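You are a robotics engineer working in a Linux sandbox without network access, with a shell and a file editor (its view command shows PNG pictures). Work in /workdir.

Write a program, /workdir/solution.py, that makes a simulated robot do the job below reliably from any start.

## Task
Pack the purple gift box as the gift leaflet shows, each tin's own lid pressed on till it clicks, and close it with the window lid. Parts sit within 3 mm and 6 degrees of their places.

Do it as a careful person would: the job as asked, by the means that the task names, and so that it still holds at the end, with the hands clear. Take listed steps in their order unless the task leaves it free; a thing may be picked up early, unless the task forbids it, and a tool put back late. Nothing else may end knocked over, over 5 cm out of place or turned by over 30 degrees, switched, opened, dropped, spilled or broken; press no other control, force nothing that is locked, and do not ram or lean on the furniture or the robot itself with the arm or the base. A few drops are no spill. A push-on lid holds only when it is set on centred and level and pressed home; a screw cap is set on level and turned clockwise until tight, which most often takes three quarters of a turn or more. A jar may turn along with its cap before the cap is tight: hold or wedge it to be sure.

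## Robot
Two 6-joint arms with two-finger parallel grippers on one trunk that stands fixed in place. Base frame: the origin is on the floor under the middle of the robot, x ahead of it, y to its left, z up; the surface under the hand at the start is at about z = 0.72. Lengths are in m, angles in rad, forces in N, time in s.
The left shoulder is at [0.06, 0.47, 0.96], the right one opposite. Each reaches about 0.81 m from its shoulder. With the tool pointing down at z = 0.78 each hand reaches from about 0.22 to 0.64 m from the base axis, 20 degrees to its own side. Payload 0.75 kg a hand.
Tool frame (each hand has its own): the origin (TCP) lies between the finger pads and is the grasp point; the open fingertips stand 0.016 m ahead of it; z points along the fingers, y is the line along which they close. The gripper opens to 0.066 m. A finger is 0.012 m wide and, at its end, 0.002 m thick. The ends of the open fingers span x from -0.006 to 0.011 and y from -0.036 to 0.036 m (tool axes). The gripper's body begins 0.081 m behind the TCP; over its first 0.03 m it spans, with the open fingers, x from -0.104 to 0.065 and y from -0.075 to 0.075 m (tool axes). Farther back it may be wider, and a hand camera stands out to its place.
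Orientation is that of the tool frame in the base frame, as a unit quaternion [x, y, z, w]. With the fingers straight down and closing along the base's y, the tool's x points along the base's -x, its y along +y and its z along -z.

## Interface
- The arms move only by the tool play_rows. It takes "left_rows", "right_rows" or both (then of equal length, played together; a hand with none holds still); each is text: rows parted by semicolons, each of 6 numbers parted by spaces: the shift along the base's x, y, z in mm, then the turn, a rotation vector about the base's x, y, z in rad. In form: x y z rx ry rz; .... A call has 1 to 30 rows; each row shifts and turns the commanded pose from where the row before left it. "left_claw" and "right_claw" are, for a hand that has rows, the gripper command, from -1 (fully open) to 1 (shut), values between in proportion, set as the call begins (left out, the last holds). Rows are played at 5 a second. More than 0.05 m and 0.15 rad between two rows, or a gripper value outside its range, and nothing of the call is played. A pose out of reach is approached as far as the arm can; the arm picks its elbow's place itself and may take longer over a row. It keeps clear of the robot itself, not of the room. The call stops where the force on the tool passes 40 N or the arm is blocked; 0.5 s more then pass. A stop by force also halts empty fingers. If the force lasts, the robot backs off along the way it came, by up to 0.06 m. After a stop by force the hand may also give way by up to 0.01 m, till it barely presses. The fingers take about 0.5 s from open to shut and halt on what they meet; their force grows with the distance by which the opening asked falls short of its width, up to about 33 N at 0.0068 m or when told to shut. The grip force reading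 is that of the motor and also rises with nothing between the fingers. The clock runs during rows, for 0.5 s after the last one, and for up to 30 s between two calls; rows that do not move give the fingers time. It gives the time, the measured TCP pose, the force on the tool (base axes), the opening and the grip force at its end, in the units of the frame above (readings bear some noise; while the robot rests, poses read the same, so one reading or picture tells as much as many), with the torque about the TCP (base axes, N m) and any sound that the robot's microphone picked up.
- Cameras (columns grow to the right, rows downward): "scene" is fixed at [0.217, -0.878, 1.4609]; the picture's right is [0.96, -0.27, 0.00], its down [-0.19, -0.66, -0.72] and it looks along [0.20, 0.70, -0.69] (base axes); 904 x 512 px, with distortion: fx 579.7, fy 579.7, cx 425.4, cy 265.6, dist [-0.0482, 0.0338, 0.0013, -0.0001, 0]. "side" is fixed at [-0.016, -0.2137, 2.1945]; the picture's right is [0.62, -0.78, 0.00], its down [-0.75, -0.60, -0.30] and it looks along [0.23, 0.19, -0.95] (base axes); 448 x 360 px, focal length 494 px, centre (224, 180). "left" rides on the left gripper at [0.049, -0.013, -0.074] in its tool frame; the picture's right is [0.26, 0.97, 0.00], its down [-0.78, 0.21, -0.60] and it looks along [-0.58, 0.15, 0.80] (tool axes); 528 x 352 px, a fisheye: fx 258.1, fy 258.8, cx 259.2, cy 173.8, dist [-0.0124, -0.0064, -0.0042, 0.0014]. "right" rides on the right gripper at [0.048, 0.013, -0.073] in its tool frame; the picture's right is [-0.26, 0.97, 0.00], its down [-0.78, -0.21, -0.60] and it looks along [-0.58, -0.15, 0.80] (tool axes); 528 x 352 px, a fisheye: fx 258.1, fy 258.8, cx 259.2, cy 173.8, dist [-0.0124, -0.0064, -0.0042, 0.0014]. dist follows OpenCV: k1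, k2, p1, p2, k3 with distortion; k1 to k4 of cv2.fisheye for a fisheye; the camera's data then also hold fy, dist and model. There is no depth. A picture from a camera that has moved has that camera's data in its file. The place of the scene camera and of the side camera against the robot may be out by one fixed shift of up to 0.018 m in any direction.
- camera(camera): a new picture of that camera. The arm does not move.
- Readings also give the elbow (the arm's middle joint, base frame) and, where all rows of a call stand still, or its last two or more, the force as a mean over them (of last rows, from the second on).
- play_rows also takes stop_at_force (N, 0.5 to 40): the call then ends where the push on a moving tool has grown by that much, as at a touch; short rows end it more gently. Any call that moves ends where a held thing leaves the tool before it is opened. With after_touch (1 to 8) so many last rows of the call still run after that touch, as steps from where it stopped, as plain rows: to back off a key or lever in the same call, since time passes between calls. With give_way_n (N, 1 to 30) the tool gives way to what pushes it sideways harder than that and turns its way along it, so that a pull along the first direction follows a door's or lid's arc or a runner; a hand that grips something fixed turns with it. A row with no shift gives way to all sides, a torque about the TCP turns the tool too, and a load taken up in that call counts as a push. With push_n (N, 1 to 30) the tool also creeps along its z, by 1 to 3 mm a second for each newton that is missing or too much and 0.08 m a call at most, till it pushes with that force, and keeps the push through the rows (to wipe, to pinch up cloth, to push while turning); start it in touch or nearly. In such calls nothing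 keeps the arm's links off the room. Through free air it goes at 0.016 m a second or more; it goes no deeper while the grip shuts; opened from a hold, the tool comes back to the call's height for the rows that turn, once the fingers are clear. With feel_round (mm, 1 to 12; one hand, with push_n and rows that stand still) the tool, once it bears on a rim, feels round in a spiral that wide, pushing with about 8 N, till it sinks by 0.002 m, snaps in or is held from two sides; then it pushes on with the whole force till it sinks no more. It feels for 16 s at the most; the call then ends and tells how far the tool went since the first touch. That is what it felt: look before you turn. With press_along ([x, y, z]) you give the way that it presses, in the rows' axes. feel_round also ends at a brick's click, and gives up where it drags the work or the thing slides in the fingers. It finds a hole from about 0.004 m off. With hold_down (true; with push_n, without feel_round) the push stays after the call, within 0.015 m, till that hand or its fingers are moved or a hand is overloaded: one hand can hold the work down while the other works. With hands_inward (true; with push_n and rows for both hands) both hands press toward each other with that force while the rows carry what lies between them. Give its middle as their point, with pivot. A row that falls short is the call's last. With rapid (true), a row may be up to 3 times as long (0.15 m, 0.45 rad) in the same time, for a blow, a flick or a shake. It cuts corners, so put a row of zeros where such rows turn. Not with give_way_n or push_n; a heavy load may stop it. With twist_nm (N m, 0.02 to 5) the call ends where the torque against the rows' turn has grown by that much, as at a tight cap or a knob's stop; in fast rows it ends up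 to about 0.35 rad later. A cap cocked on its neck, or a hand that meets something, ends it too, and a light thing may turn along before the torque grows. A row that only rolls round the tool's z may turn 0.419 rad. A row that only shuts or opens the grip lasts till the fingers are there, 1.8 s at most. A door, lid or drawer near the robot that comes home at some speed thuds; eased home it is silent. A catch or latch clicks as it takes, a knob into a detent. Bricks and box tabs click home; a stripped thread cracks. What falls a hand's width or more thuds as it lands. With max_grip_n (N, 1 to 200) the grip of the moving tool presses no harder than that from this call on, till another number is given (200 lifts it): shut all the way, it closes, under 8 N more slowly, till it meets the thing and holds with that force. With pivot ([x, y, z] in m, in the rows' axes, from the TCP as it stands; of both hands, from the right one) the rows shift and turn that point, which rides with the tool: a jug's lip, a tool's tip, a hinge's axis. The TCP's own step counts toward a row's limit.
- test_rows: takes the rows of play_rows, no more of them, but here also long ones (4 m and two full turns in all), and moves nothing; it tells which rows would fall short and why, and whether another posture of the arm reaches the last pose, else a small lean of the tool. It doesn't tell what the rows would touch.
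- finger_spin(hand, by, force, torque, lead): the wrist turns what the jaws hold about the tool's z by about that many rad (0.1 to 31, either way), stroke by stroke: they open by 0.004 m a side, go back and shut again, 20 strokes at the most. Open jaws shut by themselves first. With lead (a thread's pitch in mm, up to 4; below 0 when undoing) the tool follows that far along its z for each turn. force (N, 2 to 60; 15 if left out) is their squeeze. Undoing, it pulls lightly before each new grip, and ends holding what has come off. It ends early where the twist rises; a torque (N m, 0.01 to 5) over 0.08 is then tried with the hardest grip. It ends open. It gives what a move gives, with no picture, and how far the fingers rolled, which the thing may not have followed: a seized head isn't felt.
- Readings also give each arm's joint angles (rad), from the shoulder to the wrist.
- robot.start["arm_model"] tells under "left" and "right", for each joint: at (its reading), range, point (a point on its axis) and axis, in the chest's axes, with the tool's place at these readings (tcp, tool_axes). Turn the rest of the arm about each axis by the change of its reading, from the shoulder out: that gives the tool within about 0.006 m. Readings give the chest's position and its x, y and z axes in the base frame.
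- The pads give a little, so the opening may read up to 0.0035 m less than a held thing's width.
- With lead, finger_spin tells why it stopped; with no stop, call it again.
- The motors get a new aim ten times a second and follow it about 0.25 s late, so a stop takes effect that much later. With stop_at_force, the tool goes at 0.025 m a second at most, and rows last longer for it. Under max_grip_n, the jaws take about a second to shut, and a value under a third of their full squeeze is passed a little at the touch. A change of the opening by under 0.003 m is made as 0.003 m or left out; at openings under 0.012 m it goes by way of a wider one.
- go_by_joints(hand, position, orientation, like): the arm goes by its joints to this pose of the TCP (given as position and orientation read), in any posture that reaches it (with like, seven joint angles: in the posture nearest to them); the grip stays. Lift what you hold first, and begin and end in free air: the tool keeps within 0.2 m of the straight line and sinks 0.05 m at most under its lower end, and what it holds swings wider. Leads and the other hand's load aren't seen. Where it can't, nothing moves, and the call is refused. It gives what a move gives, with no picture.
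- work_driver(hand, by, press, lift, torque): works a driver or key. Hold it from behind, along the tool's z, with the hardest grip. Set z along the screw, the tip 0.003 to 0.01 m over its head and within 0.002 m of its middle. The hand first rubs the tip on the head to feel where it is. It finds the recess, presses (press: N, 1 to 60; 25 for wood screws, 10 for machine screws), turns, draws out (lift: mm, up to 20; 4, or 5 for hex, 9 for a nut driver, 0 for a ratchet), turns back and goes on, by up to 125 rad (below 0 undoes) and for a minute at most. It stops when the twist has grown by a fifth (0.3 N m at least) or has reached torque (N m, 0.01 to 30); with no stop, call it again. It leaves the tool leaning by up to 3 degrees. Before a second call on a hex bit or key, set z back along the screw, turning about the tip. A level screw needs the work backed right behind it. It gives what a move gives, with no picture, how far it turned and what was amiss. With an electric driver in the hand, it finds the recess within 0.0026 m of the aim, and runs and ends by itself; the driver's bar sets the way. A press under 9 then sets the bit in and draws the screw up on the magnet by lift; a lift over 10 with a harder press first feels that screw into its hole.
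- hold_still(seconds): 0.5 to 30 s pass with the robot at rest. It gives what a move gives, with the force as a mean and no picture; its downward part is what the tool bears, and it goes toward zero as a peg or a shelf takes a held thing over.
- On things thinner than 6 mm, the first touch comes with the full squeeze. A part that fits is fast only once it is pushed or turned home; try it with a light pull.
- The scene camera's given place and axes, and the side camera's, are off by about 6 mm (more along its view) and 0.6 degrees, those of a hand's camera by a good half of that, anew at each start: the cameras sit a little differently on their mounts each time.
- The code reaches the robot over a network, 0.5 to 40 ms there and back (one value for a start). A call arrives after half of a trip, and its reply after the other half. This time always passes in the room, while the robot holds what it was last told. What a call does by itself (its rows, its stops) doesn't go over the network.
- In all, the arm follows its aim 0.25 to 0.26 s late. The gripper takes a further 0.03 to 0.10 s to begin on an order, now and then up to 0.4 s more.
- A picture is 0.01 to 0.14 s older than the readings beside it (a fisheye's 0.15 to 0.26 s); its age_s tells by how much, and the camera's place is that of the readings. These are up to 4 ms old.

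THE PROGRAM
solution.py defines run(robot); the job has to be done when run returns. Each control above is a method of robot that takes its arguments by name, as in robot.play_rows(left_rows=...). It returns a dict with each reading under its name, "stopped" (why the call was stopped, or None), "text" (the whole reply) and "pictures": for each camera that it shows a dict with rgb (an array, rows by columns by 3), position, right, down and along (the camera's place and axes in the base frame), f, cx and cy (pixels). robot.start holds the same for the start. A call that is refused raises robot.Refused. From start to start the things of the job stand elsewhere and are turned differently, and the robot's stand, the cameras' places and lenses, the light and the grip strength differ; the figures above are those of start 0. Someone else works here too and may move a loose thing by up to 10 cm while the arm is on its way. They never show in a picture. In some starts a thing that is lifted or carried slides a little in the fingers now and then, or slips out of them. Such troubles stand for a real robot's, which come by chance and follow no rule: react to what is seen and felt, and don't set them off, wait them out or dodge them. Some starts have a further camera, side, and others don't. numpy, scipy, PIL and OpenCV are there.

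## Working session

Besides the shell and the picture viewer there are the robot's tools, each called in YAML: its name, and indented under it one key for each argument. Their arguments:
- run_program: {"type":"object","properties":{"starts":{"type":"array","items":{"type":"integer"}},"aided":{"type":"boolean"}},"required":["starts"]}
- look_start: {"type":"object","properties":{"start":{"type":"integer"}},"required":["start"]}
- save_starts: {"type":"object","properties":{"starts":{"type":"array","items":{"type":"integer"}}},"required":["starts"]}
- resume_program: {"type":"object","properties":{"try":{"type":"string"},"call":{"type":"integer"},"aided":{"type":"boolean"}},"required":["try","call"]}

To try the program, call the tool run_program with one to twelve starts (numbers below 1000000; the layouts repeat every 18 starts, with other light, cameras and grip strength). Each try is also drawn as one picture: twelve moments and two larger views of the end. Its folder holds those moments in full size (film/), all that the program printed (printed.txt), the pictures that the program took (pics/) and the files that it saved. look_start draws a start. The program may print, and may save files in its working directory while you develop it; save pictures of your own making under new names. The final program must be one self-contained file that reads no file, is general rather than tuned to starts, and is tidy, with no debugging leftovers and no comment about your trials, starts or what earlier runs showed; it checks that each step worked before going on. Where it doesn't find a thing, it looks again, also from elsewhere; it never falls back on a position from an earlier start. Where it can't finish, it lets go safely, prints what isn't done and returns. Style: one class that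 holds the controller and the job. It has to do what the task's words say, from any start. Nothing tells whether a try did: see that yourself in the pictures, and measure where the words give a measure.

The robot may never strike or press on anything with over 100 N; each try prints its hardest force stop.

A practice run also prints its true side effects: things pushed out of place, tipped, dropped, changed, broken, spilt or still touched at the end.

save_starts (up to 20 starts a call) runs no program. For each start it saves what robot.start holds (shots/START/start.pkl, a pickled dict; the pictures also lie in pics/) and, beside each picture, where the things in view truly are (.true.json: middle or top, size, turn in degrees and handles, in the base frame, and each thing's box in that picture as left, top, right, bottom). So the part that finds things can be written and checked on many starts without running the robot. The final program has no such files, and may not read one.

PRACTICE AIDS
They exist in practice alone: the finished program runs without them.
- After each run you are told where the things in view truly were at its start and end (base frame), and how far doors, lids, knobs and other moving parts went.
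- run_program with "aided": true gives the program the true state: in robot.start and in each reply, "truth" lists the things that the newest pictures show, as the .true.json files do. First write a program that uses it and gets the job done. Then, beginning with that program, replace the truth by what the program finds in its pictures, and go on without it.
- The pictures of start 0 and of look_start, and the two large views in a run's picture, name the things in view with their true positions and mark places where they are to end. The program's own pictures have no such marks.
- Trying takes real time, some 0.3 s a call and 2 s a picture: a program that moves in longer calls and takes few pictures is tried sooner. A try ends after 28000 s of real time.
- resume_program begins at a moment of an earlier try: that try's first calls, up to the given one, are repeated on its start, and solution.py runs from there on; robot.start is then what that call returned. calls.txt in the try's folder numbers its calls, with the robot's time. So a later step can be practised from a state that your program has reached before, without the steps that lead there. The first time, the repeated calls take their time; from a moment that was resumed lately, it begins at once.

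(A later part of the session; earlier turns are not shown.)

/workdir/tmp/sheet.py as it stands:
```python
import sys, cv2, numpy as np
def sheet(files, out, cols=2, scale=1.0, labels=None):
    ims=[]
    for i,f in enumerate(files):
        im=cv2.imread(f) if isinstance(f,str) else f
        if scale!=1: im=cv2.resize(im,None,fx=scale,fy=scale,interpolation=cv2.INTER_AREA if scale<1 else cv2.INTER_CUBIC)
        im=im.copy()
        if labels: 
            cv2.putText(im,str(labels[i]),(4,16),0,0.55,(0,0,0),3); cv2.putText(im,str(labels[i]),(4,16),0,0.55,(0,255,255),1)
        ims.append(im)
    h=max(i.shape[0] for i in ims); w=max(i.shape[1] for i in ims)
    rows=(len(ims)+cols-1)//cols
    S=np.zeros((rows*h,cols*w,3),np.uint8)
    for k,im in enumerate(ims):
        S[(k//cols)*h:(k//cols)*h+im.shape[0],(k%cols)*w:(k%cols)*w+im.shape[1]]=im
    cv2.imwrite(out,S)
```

View /workdir/tmp/a.png

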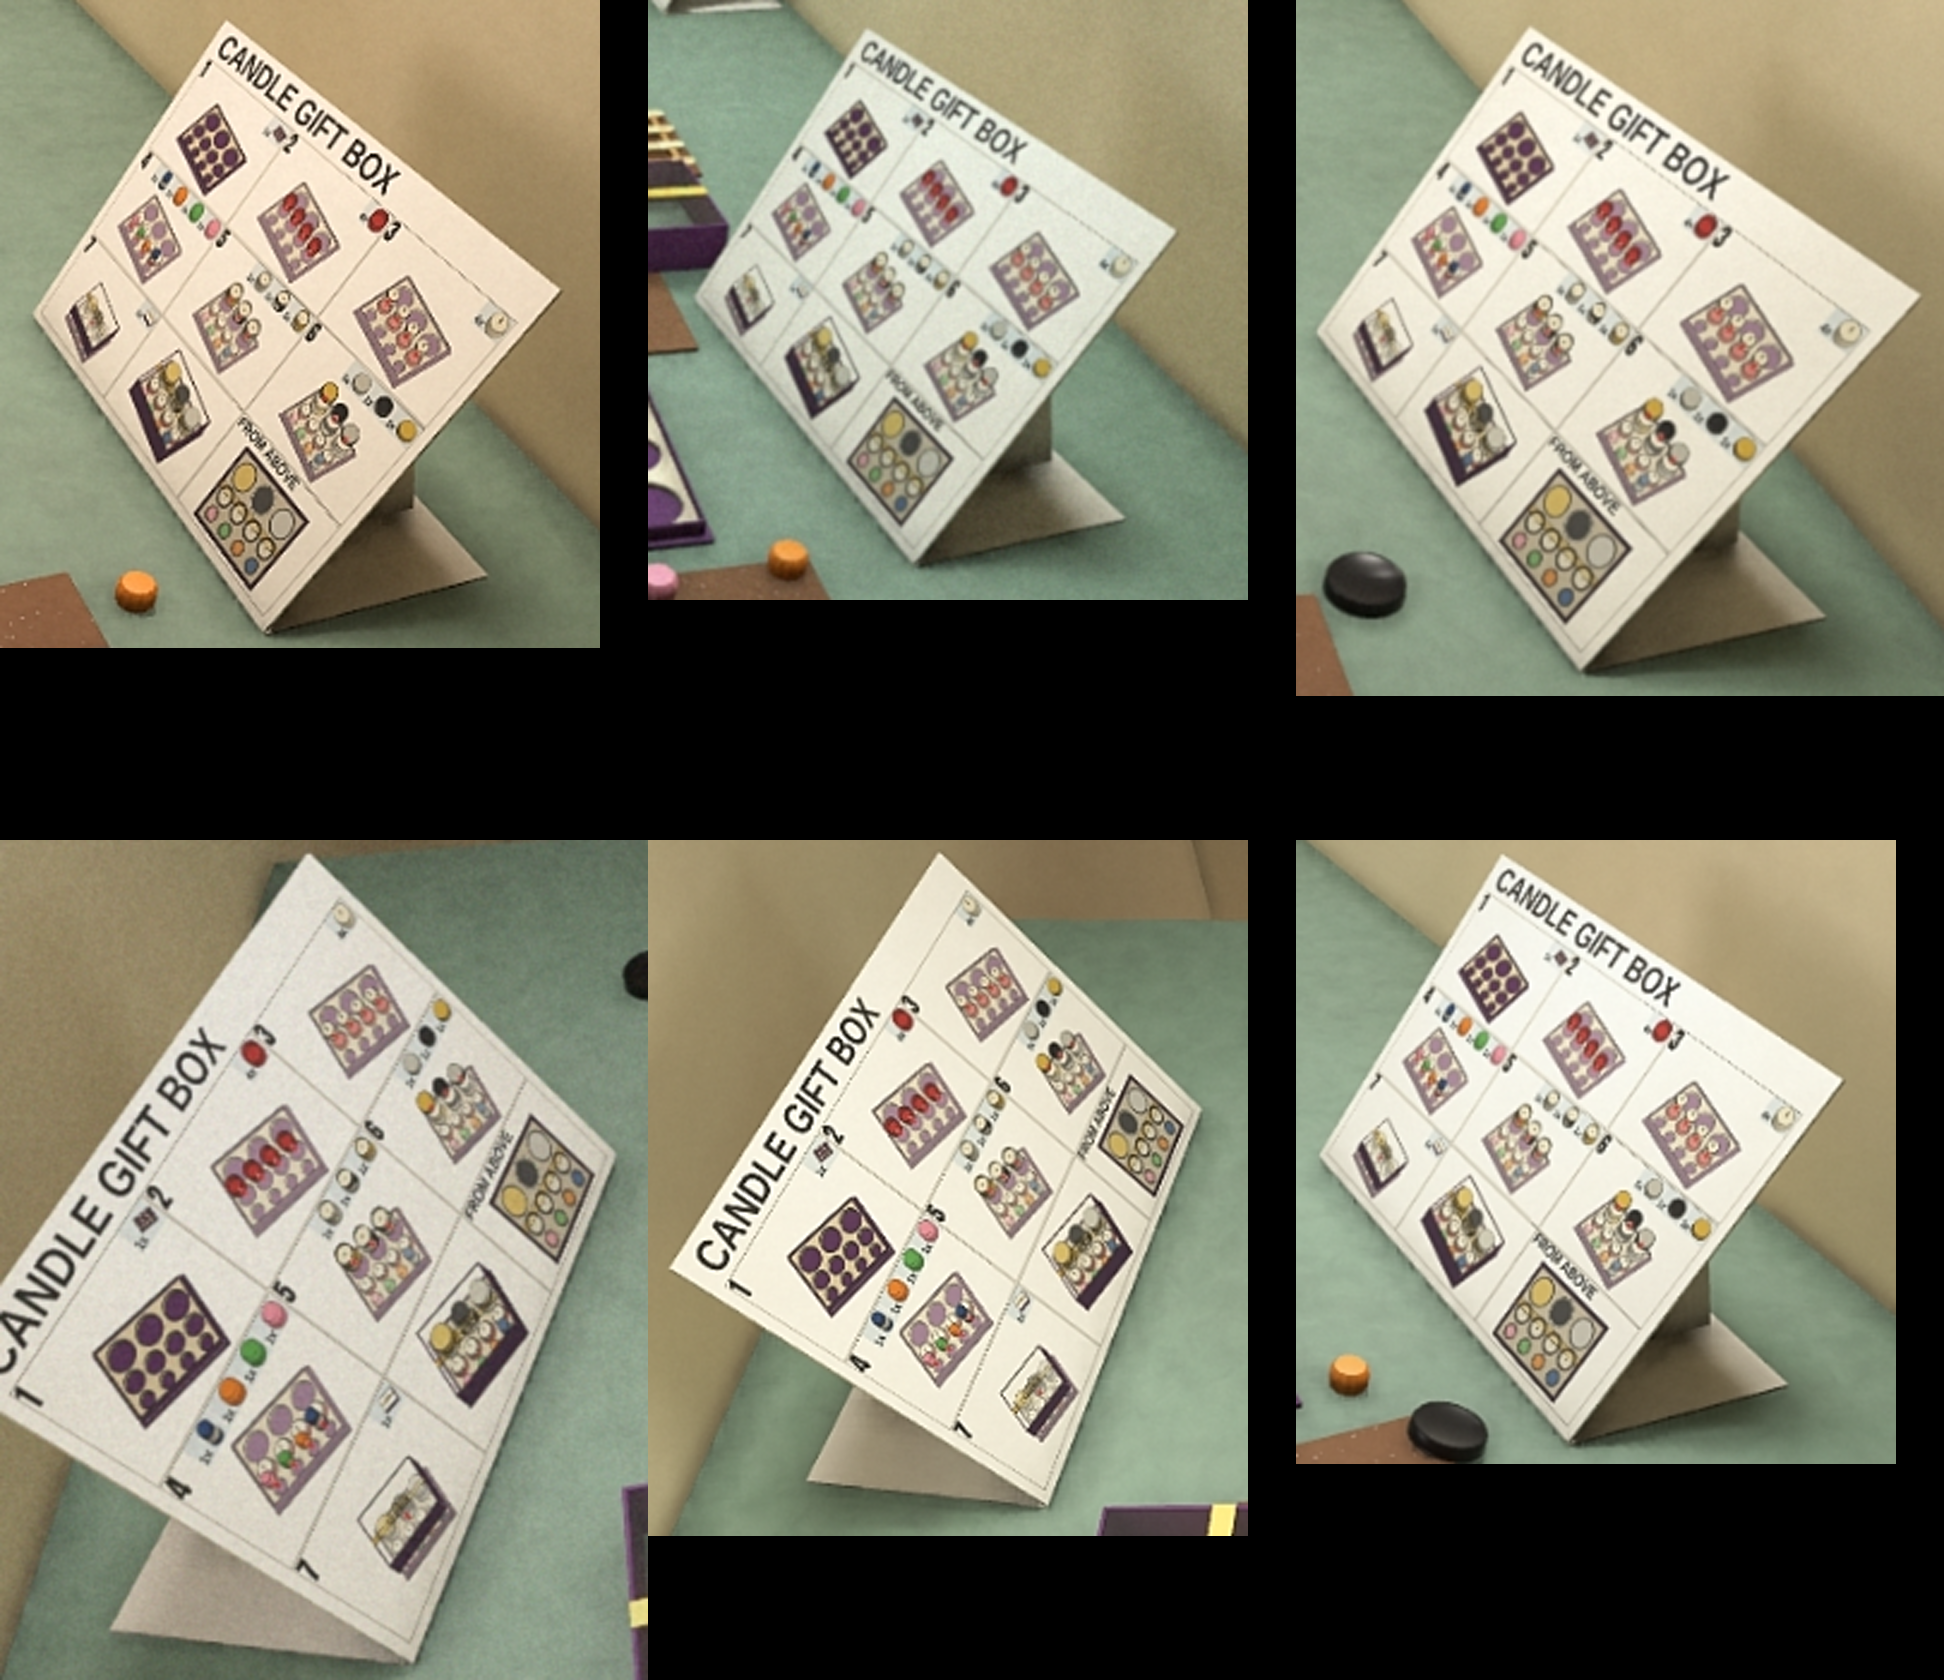

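View /workdir/tmp/b.png

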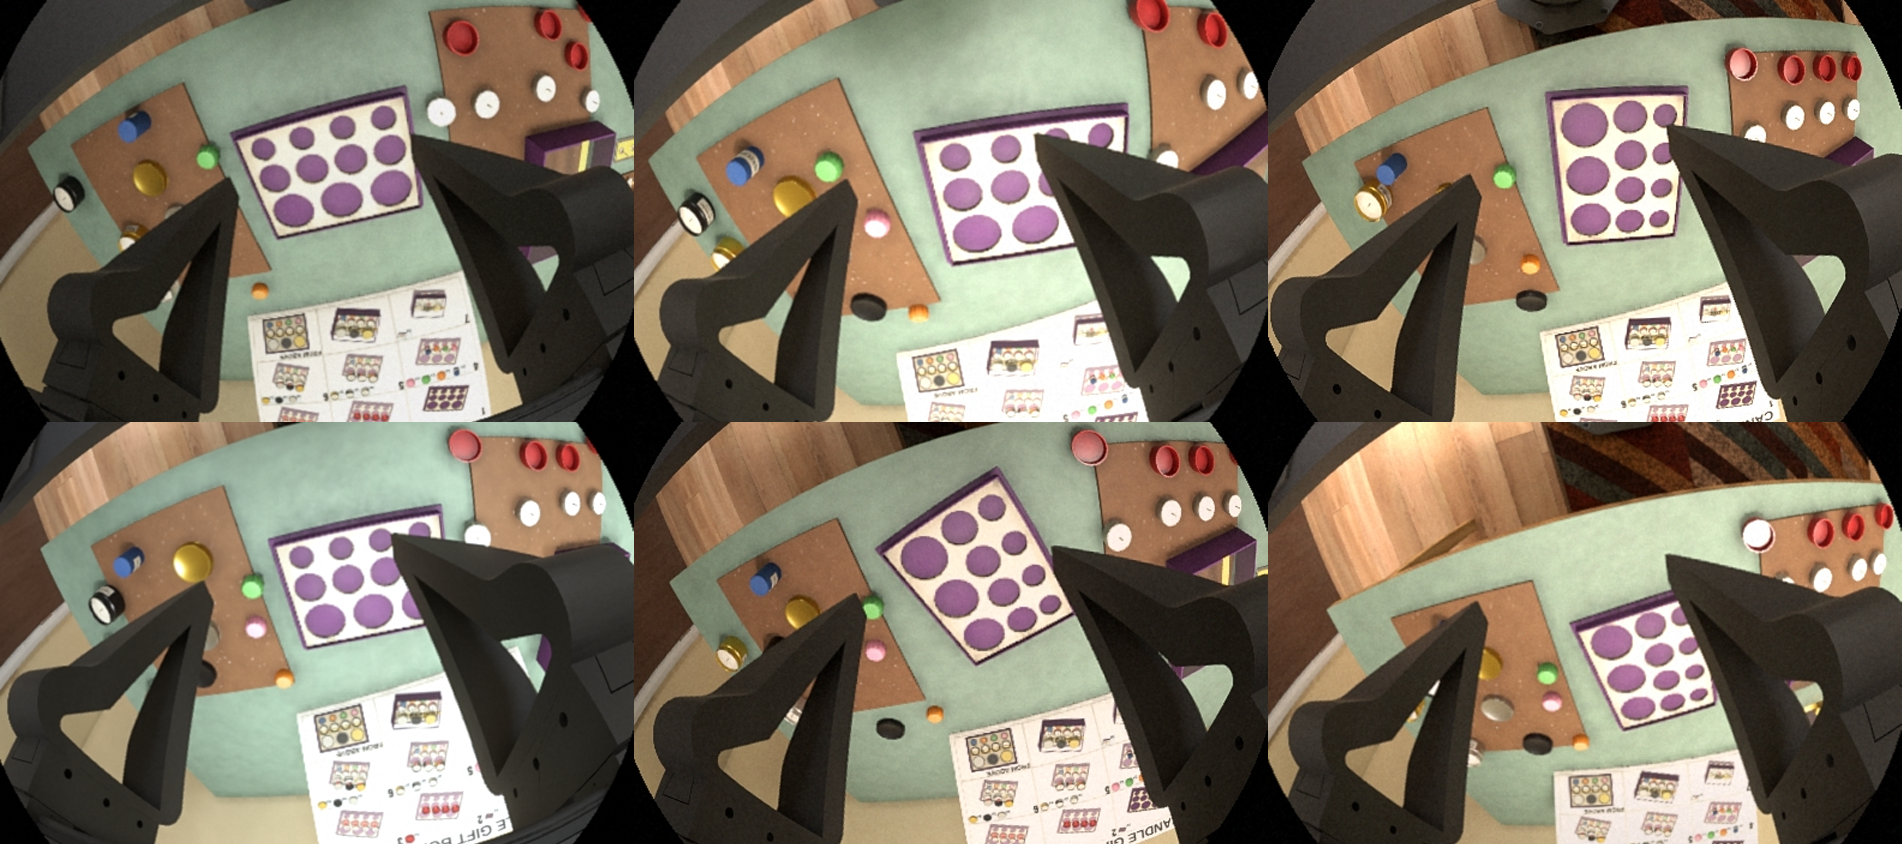

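```bash
cd /workdir; cat > tmp/base.py <<'E'
import numpy as np, pickle, cv2, time
from scipy.spatial.transform import Rotation as Rot
def down(yaw=0.0, pitch=0.0):
    return Rot.from_euler('z',yaw)*Rot.from_euler('y',pitch)*Rot.from_quat([0,1,0,0])
class X:
    def __init__(s,robot):
        s.r=robot; s.last=robot.start; s.log=[]
        s.cmd={h:[np.array(robot.start[h+'_position']),Rot.from_quat(robot.start[h+'_orientation'])] for h in('left','right')}
    def pose(s,h): return np.array(s.last[h+'_position']),Rot.from_quat(s.last[h+'_orientation'])
    def go(s,h,p,R=None,step=0.03,hold=0,**kw):
        p0,R0=s.cmd[h]; p=np.array(p,float); R=R0 if R is None else R
        d=p-p0; w=(R*R0.inv()).as_rotvec()
        n=max(1,int(np.ceil(max(np.linalg.norm(d)/step,np.linalg.norm(w)/0.12))))
        rows=[np.r_[d/n*1000,w/n]]*n+[np.zeros(6)]*hold
        for i in range(0,len(rows),30):
            t=time.time()
            s.last=s.r.play_rows(**{h+'_rows':';'.join(' '.join('%.5f'%v for v in r) for r in rows[i:i+30])},**kw)
        s.cmd[h]=[p,R]
        q,Q=s.pose(h)
        print('go',h,np.round(p,4),'err',np.round((q-p)*1000,1),np.round(np.degrees((Q*R.inv()).as_rotvec()),2),'F',s.last[h+'_force'],s.last['stopped'],list(s.last.get('pictures',{})),'t',s.last['clock'],'real %.2f'%(time.time()-t))
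        return s.last
    def pic(s,c,tag=''):
        t=time.time()
        r=s.r.camera(camera=c); s.log.append((tag,c,r)); print('pic',len(s.log)-1,c,tag,list(r),'real %.2f'%(time.time()-t)) if len(s.log)==1 else None
        return r
    def save(s): pickle.dump(s.log,open('log.pkl','wb'))
E
cat tmp/base.py > solution.py; cat >> solution.py <<'E'
def run(robot):
    x=X(robot)
    x.go('left',[0.36,0.30,0.95],down())
    print(x.last['text'])
    x.go('right',[0.50,-0.05,0.98],down(0,-0.45)); r=x.pic('right','leaflet'); print(r['text'])
    x.go('right',[0.56,-0.05,0.95],down(0,-0.6)); x.pic('right','leaflet2')
    for p in ([0.44,-0.05,0.90],[0.44,-0.05,0.84],[0.44,-0.05,0.80],[0.47,-0.05,0.77],[0.47,-0.1,0.84],[0.47,0.0,0.84]):
        x.go('right',p,down()); x.pic('right','box')
    x.pic('scene'); x.pic('side')
    for p in ([0.45,-0.30,0.90],[0.45,-0.30,0.82],[0.443,-0.395,0.82],[0.35,-0.2,0.80],[0.271,-0.274,0.82]):
        x.go('right',p,down()); x.pic('right','parts')
    x.go('right',[0.4,-0.3,0.95],down())
    for p in ([0.36,0.27,0.90],[0.283,0.139,0.80],[0.369,0.161,0.80],[0.45,0.3,0.92],[0.5,0.3,0.86]):
        x.go('left',p,down()); x.pic('left','parts')
    x.pic('scene'); x.pic('side')
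    x.save()
E
```

```text
(no output)
```

run_program:
  starts: [0]
  aided: true

```text
start 0: the program ran to its end; ended at 31 s after 42 calls; force stops 0; side effects: none; picture: runs/003_start0/film.png
truly, at the start (base frame, m): purple gift box middle [0.42, -0.05, 0.73], turned -90.0 degrees; gold gift candle middle [0.443, -0.395, 0.745], turned -90.0 degrees; black gift candle middle [0.319, -0.49, 0.739], turned -24.0 degrees; silver gift candle middle [0.548, -0.405, 0.745], turned 174.0 degrees; red tea light cup middle [0.244, 0.38, 0.734], turned 129.0 degrees; tea light refill middle [0.386, 0.367, 0.74], turned -26.0 degrees; red tea light cup middle [0.272, 0.281, 0.734], turned 0.0 degrees; tea light refill middle [0.359, 0.261, 0.74], turned 125.0 degrees; red tea light cup middle [0.316, 0.335, 0.734], turned -179.0 degrees; tea light refill middle [0.369, 0.161, 0.74], turned 92.0 degrees; red tea light cup middle [0.283, 0.139, 0.734], turned -111.0 degrees; tea light refill middle [0.369, 0.098, 0.737], turned 106.0 degrees; pink wax melt middle [0.441, -0.225, 0.735], turned 0.0 degrees; green wax melt middle [0.35, -0.199, 0.735], turned -180.0 degrees; orange wax melt middle [0.611, -0.232, 0.73], turned 97.0 degrees; blue match tube middle [0.271, -0.274, 0.747], turned -26.0 degrees
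truly, at the end (base frame, m): purple gift box middle [0.42, -0.05, 0.73], turned -90.0 degrees; gold gift candle middle [0.443, -0.395, 0.745], turned -90.0 degrees; black gift candle middle [0.319, -0.49, 0.739], turned -24.0 degrees; silver gift candle middle [0.548, -0.405, 0.745], turned 174.0 degrees; red tea light cup middle [0.244, 0.38, 0.734], turned 129.0 degrees; tea light refill middle [0.386, 0.367, 0.74], turned -26.0 degrees; red tea light cup middle [0.272, 0.281, 0.734], turned 0.0 degrees; tea light refill middle [0.359, 0.261, 0.74], turned 125.0 degrees; red tea light cup middle [0.316, 0.335, 0.734], turned -179.0 degrees; tea light refill middle [0.369, 0.161, 0.74], turned 92.0 degrees; red tea light cup middle [0.283, 0.139, 0.734], turned -111.0 degrees; tea light refill middle [0.369, 0.098, 0.737], turned 106.0 degrees; pink wax melt middle [0.441, -0.225, 0.735], turned 0.0 degrees; green wax melt middle [0.35, -0.199, 0.735], turned -180.0 degrees; orange wax melt middle [0.611, -0.232, 0.73], turned 97.0 degrees; blue match tube middle [0.271, -0.274, 0.747], turned -26.0 degrees
, 0.0, 0.991, -0.002, 1.627, 1.096]
right_elbow: [0.153, -0.288, 1.187]
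left joints allow a turn about the tool's z of: [3.491, -2.443]
chest position: [0.0, 0.0, 0.96]
chest axes: [[1.0, 0.0, 0.0], [0.0, 1.0, 0.0], [0.0, 0.0, 1.0]]
go right [ 0.5  -0.05  0.98] err [-4.9 -1.2  2.4] [0.01 0.71 0.47] F [-12.2, -13.4, -3.0] None [] t 3.7 real 1.21
pic 0 right leaflet ['stopped', 'text', 'taken', 'truth', 'pictures'] real 0.81
taken
go right [ 0.56 -0.05  0.95] err [-4.1 -0.9  0.4] [-0.02  0.55  0.83] F [-13.6, -13.8, -1.9] None [] t 4.9 real 0.71
go right [ 0.44 -0.05  0.9 ] err [  1.3  -3.  -12.9] [-0.57  0.57 -0.11] F [12.4, 13.2, -1.4] None [] t 6.5 real 0.92
go right [ 0.44 -0.05  0.84] err [ 0.1 -3.1  5.4] [ 0.46  0.   -0.11] F [3.9, 4.7, 2.7] None [] t 7.6 real 0.73
go right [ 0.44 -0.05  0.8 ] err [ 0.1 -3.1  8. ] [ 0.69 -0.23 -0.11] F [2.8, 3.2, 3.3] None [] t 8.6 real 0.58
go right [ 0.47 -0.05  0.77] err [-4.  -2.5  3.9] [0.46 0.   0.23] F [-13.7, -14.5, 1.2] None [] t 9.6 real 0.63
go right [ 0.47 -0.1   0.84] err [ -5.3  -2.8 -16.3] [-0.57  1.26  0.23] F [12.5, 12.1, -3.2] None [] t 10.8 real 0.70
go right [0.47 0.   0.84] err [ -1.5 -27.5   2.8] [ 0.69 -0.23  0.11] F [-4.0, -5.5, 2.2] None [] t 12.2 real 0.89
go right [ 0.45 -0.3   0.9 ] err [ -3.5 -24.4  -3.9] [0.34 1.26 0.11] F [11.1, 4.8, -1.4] None [] t 15.2 real 1.67
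go right [ 0.45 -0.3   0.82] err [ -2.1 -25.6  11.6] [ 1.03 -0.46  0.11] F [1.7, 0.5, 5.2] None [] t 16.4 real 0.65
go right [ 0.443 -0.395  0.82 ] err [ -7.1 -25.4  -3. ] [0.92 1.38 0.23] F [10.2, 1.1, -3.7] None [] t 17.8 real 0.81
go right [ 0.35 -0.2   0.8 ] err [ -5.  -31.8   7.8] [ 0.69 -0.11 -0.11] F [-4.9, -5.0, 3.1] None [] t 20.0 real 1.18
go right [ 0.271 -0.274  0.82 ] err [ -4.4 -26.7   3.4] [0.23 0.46 0.11] F [5.6, 5.8, -3.7] None [] t 21.4 real 0.88
go right [ 0.4  -0.3   0.95] err [ -4.6 -25.1   6.9] [ 0.92 -0.46  0.11] F [-8.5, -3.0, -2.9] None [] t 23.3 real 1.14
go left [0.36 0.27 0.9 ] err [0.3 2.  7.9] [-0.23 -0.92 -0.11] F [2.6, -1.1, 4.1] None [] t 24.3 real 1.04
go left [0.283 0.139 0.8  ] err [-2.5  6.6  2.7] [ 0.69 -0.46 -0.11] F [-4.5, 8.3, 2.0] None [] t 26.2 real 1.14
go left [0.369 0.161 0.8  ] err [-4.6  2.3  2.4] [ 0.34 -0.69 -0.23] F [-7.1, 7.3, 1.4] None [] t 27.4 real 0.74
go left [0.45 0.3  0.92] err [ -3.3   0.5 -12.6] [ 0.92  1.26 -0.23] F [-1.9, 0.6, -5.3] None [] t 29.4 real 1.12
go left [0.5  0.3  0.86] err [-4.   1.   1.4] [ 0.34  0.   -0.23] F [-11.5, 3.9, 0.1] None [] t 30.6 real 0.68
```

```bash
cd /workdir; ls runs/003_start0 runs/003_start0/pics | head -30; head -c 2500 runs/003_start0/printed.txt; head -30 runs/003_start0/calls.txt | cut -c1-220; cd tmp; python3 -c "
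import pickle
from sheet import *
L=pickle.load(open('../runs/003_start0/log.pkl','rb'))
ims=[r['pictures'][c]['rgb'][...,::-1] for t,c,r in L if c in('left','right')]
sheet([cv2.rotate(np.ascontiguousarray(i),cv2.ROTATE_180) for i in ims[:2]],'a.png',1,2.6)
sheet(ims[2:14],'b.png',3,1.15,list(range(2,14)))
print(L[0][2]['truth'].keys() if isinstance(L[0][2]['truth'],dict) else [t['name'] for t in L[0][2]['truth']])
"
```

```text
runs/003_start0:
calls.txt
film
film.png
log.pkl
pics
printed.txt
solution.py

runs/003_start0/pics:
000_left.json
000_left.png
000_right.json
000_right.png
000_scene.json
000_scene.png
000_side.json
000_side.png
003_right.json
003_right.png
005_right.json
005_right.png
008_right.json
008_right.png
010_right.json
010_right.png
012_right.json
012_right.png
014_right.json
014_right.png
go left [0.36 0.3  0.95] err [ 0.6  1.3 -1.9] [ 0.57  0.46 -0.11] F [8.8, -5.3, 1.4] None [] t 1.6 real 0.92
clock: 1.6
left_position: [0.3606, 0.3013, 0.9481]
left_orientation: [0.001, 1.0, 0.005, -0.004]
left_force: [8.8, -5.3, 1.4]
left_ft_torque: [0.11, 0.24, 0.01]
left_opening: 0.066
left_grasp_force: 0.0
left_joint angles: [0.515, 0.03, 0.0, 1.918, -0.005, 1.208, 0.513]
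left_elbow: [0.12, 0.436, 1.258]
right_position: [0.2894, -0.0239, 1.0]
right_orientation: [0.0, 1.0, -0.007, -0.003]
right_force: [5.3, 8.5, 4.6]
right_ft_torque: [-0.26, 0.19, 0.0]
right_opening: 0.066
right_grasp_force: 0.0
right_joint angles: [1.096, 0.538, 0.0, 0.991, -0.002, 1.627, 1.096]
right_elbow: [0.153, -0.288, 1.187]
left joints allow a turn about the tool's z of: [3.491, -2.443]
chest position: [0.0, 0.0, 0.96]
chest axes: [[1.0, 0.0, 0.0], [0.0, 1.0, 0.0], [0.0, 0.0, 1.0]]
go right [ 0.5  -0.05  0.98] err [-4.9 -1.2  2.4] [0.01 0.71 0.47] F [-12.2, -13.4, -3.0] None [] t 3.7 real 1.21
pic 0 right leaflet ['stopped', 'text', 'taken', 'truth', 'pictures'] real 0.81
taken
go right [ 0.56 -0.05  0.95] err [-4.1 -0.9  0.4] [-0.02  0.55  0.83] F [-13.6, -13.8, -1.9] None [] t 4.9 real 0.71
go right [ 0.44 -0.05  0.9 ] err [  1.3  -3.  -12.9] [-0.57  0.57 -0.11] F [12.4, 13.2, -1.4] None [] t 6.5 real 0.92
go right [ 0.44 -0.05  0.84] err [ 0.1 -3.1  5.4] [ 0.46  0.   -0.11] F [3.9, 4.7, 2.7] None [] t 7.6 real 0.73
go right [ 0.44 -0.05  0.8 ] err [ 0.1 -3.1  8. ] [ 0.69 -0.23 -0.11] F [2.8, 3.2, 3.3] None [] t 8.6 real 0.58
go right [ 0.47 -0.05  0.77] err [-4.  -2.5  3.9] [0.46 0.   0.23] F [-13.7, -14.5, 1.2] None [] t 9.6 real 0.63
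go right [ 0.47 -0.1   0.84] err [ -5.3  -2.8 -16.3] [-0.57  1.26  0.23] F [12.5, 12.1, -3.2] None [] t 10.8 real 0.70
go right [0.47 0.   0.84] err [ -1.5 -27.5   2.8] [ 0.69 -0.23  0.11] F [-4.0, -5.5, 2.2] None [] t 12.2 real 0.89
go right [ 0.45 -0.3   0.9 ] err [ -3.5 -24.4  -3.9] [0.34 1.26 0.11] F [11.1, 4.8, -1.4] None [] t 15.2 real 1.67
go right [ 0.45 -0.3   0.82] err [ -2.1 -25.6  11.6] [ 1.03 -0.46  0.11] F [1.7, 0.5, 5.2] None [] t 16.4 real 0.65
go right [ 0.443 -0.395  0.82 ] err [ -7.1 -25.4  -3. ] [0.92 1.38 0.23] F [10.2, 1.1, -3.7] None [] t 17.8 real 0.81
go right [ 0.35 -0.2   0.8 ] err [ -5.  -31.8   7.8] [ 0.69 -0.11 -0.11] F [-4.9, -5.0, 3.1] None [] t 20.0 real 1.18
go right [ 0.271 -0.274  0.82 ] err [ -4.4 -26.7   3.4] [0.23 0.46 0.11] F [5.6, 5.8, -3.7] None [] t 21.4 real 0.88
go right [ 0.4  -0.3   0.95] err [ -4.1 1.6 s play_rows
2 3.7 s play_rows
3 3.7 s camera
4 4.9 s play_rows
5 4.9 s camera
6 6.5 s play_rows
7 6.5 s camera
8 7.6 s play_rows
9 7.7 s camera
10 8.6 s play_rows
11 8.7 s camera
12 9.6 s play_rows
13 9.6 s camera
14 10.8 s play_rows
15 10.8 s camera
16 12.2 s play_rows
17 12.3 s camera
18 12.3 s camera
19 12.3 s camera
20 15.2 s play_rows
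21 15.3 s camera
22 16.4 s play_rows
23 16.4 s camera
24 17.8 s play_rows
25 17.8 s camera
26 20.0 s play_rows
27 20.0 s camera
28 21.4 s play_rows
29 21.4 s camera
30 23.3 s play_rows
['purple gift box', 'gold gift candle', 'black gift candle', 'silver gift candle', 'red tea light cup', 'tea light refill', 'red tea light cup', 'tea light refill', 'red tea light cup', 'tea light refill', 'red tea light cup', 'tea light refill', 'pink wax melt', 'green wax melt', 'orange wax melt', 'blue match tube']
```

View /workdir/tmp/a.png

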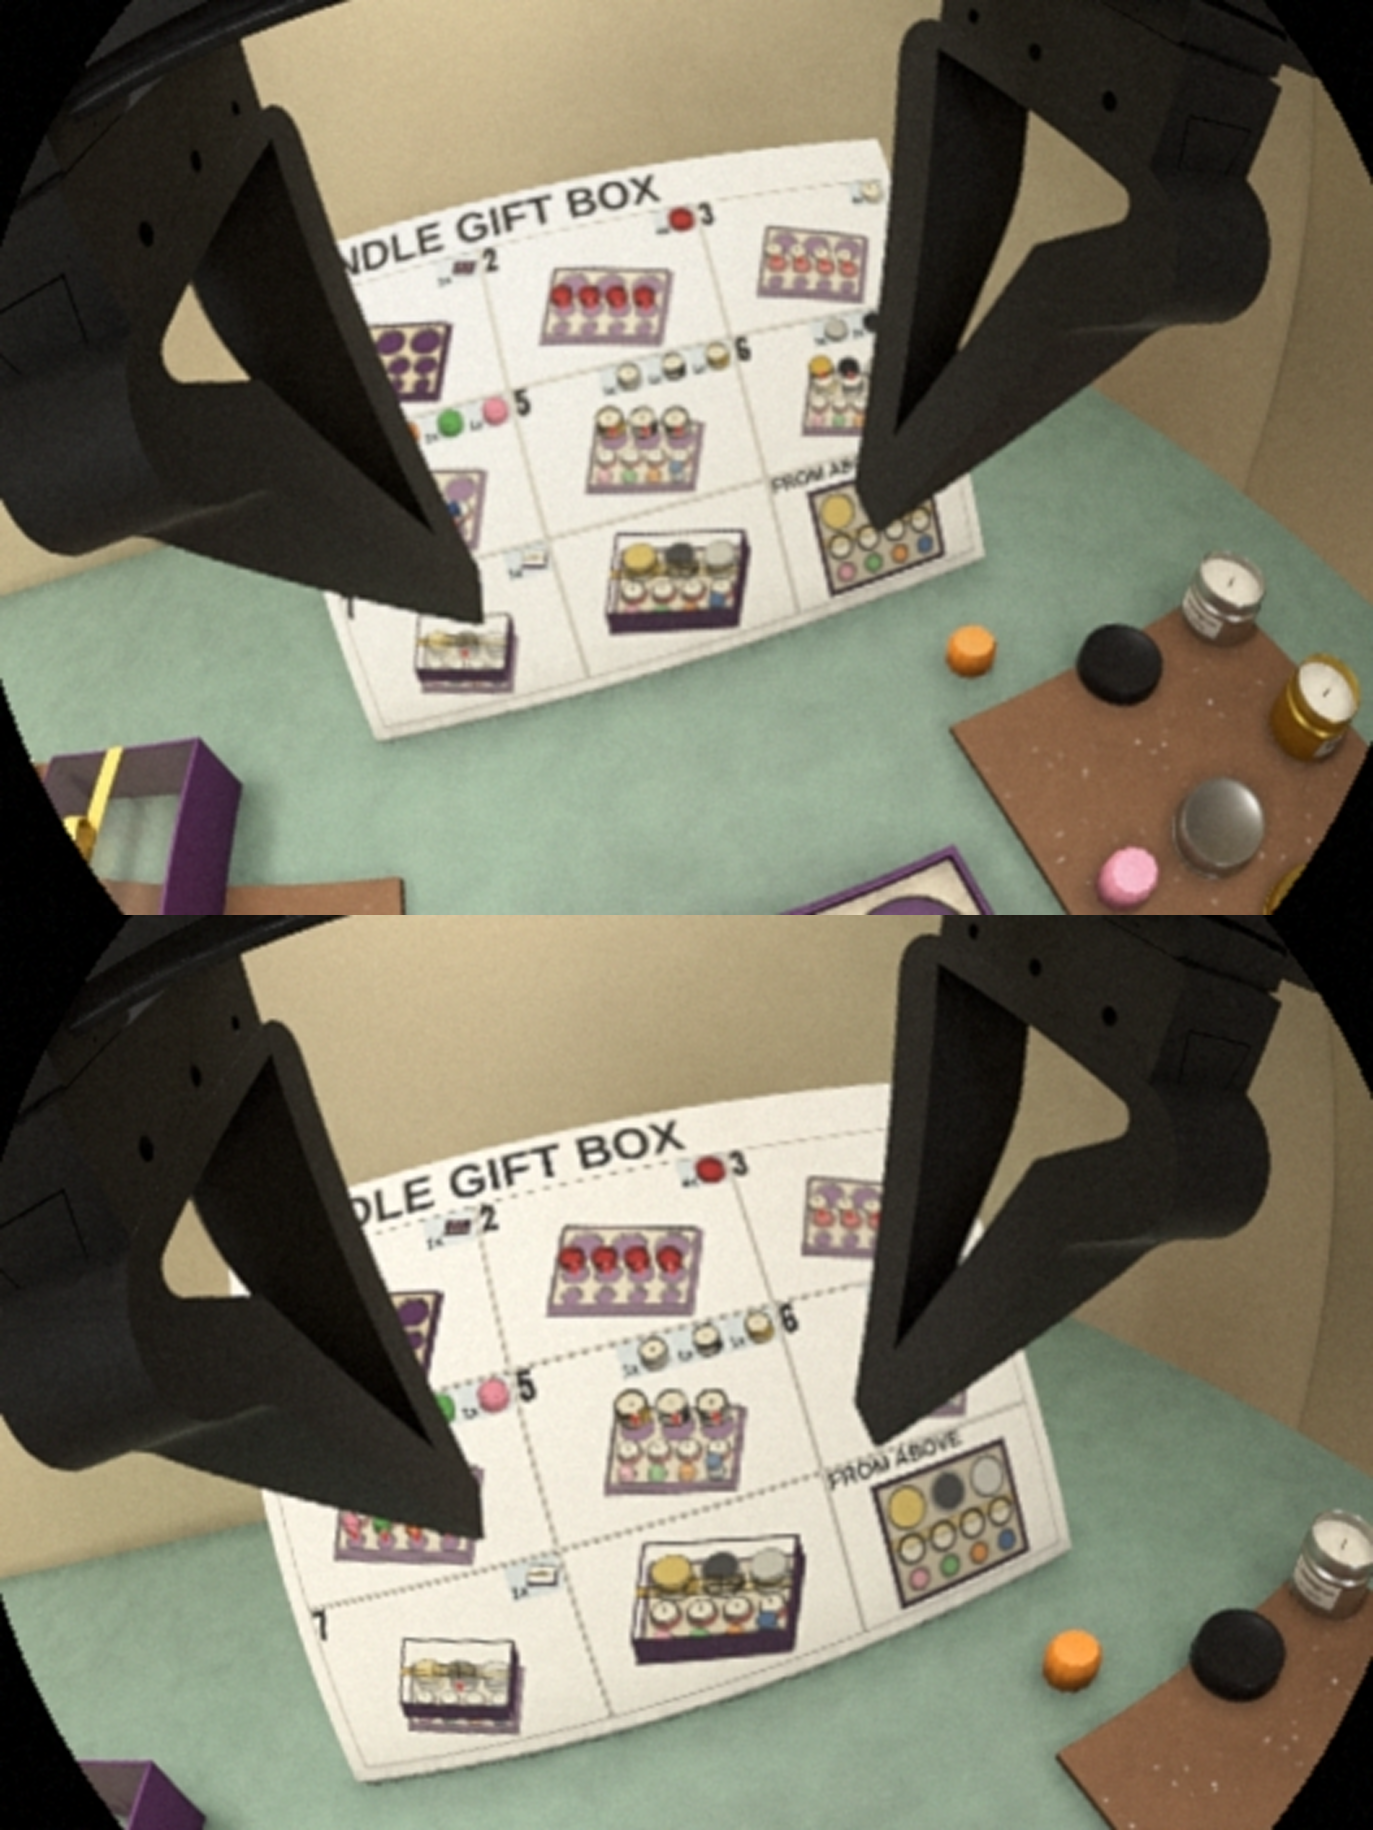

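View /workdir/tmp/b.png

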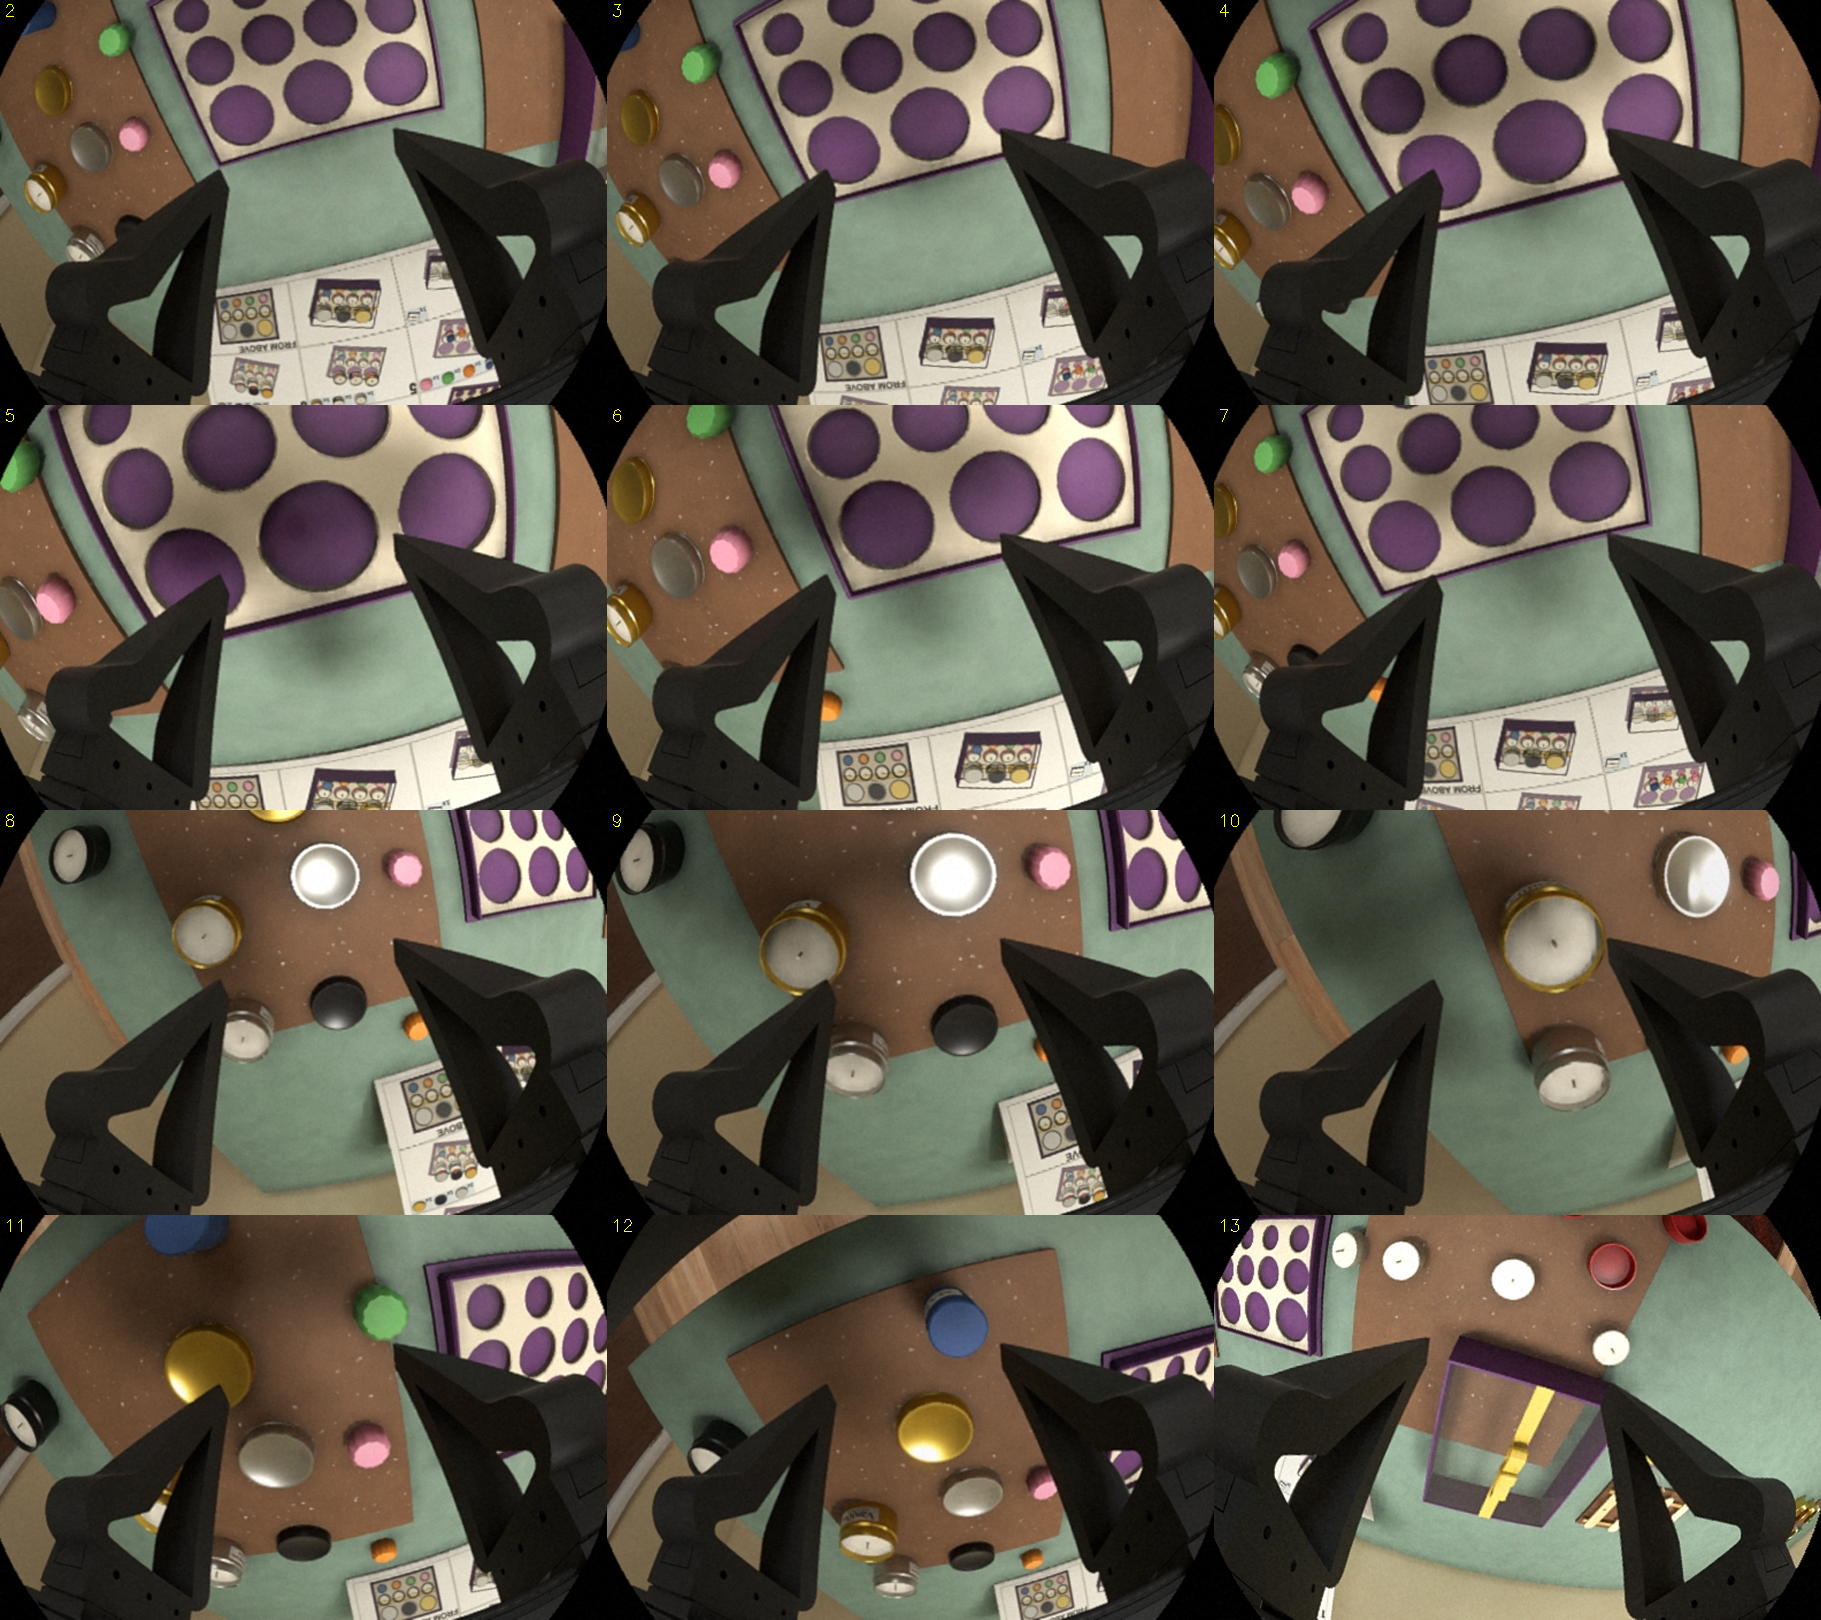

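```bash
cd /workdir/tmp; python3 -c "
import pickle
from sheet import *
L=pickle.load(open('../runs/003_start0/log.pkl','rb'))
ims=[r['pictures'][c]['rgb'][...,::-1] for t,c,r in L if c in('left','right')]
sheet(ims[14:18],'b.png',2,1.6,list(range(14,18)))
"
```

```text
(no output)
```

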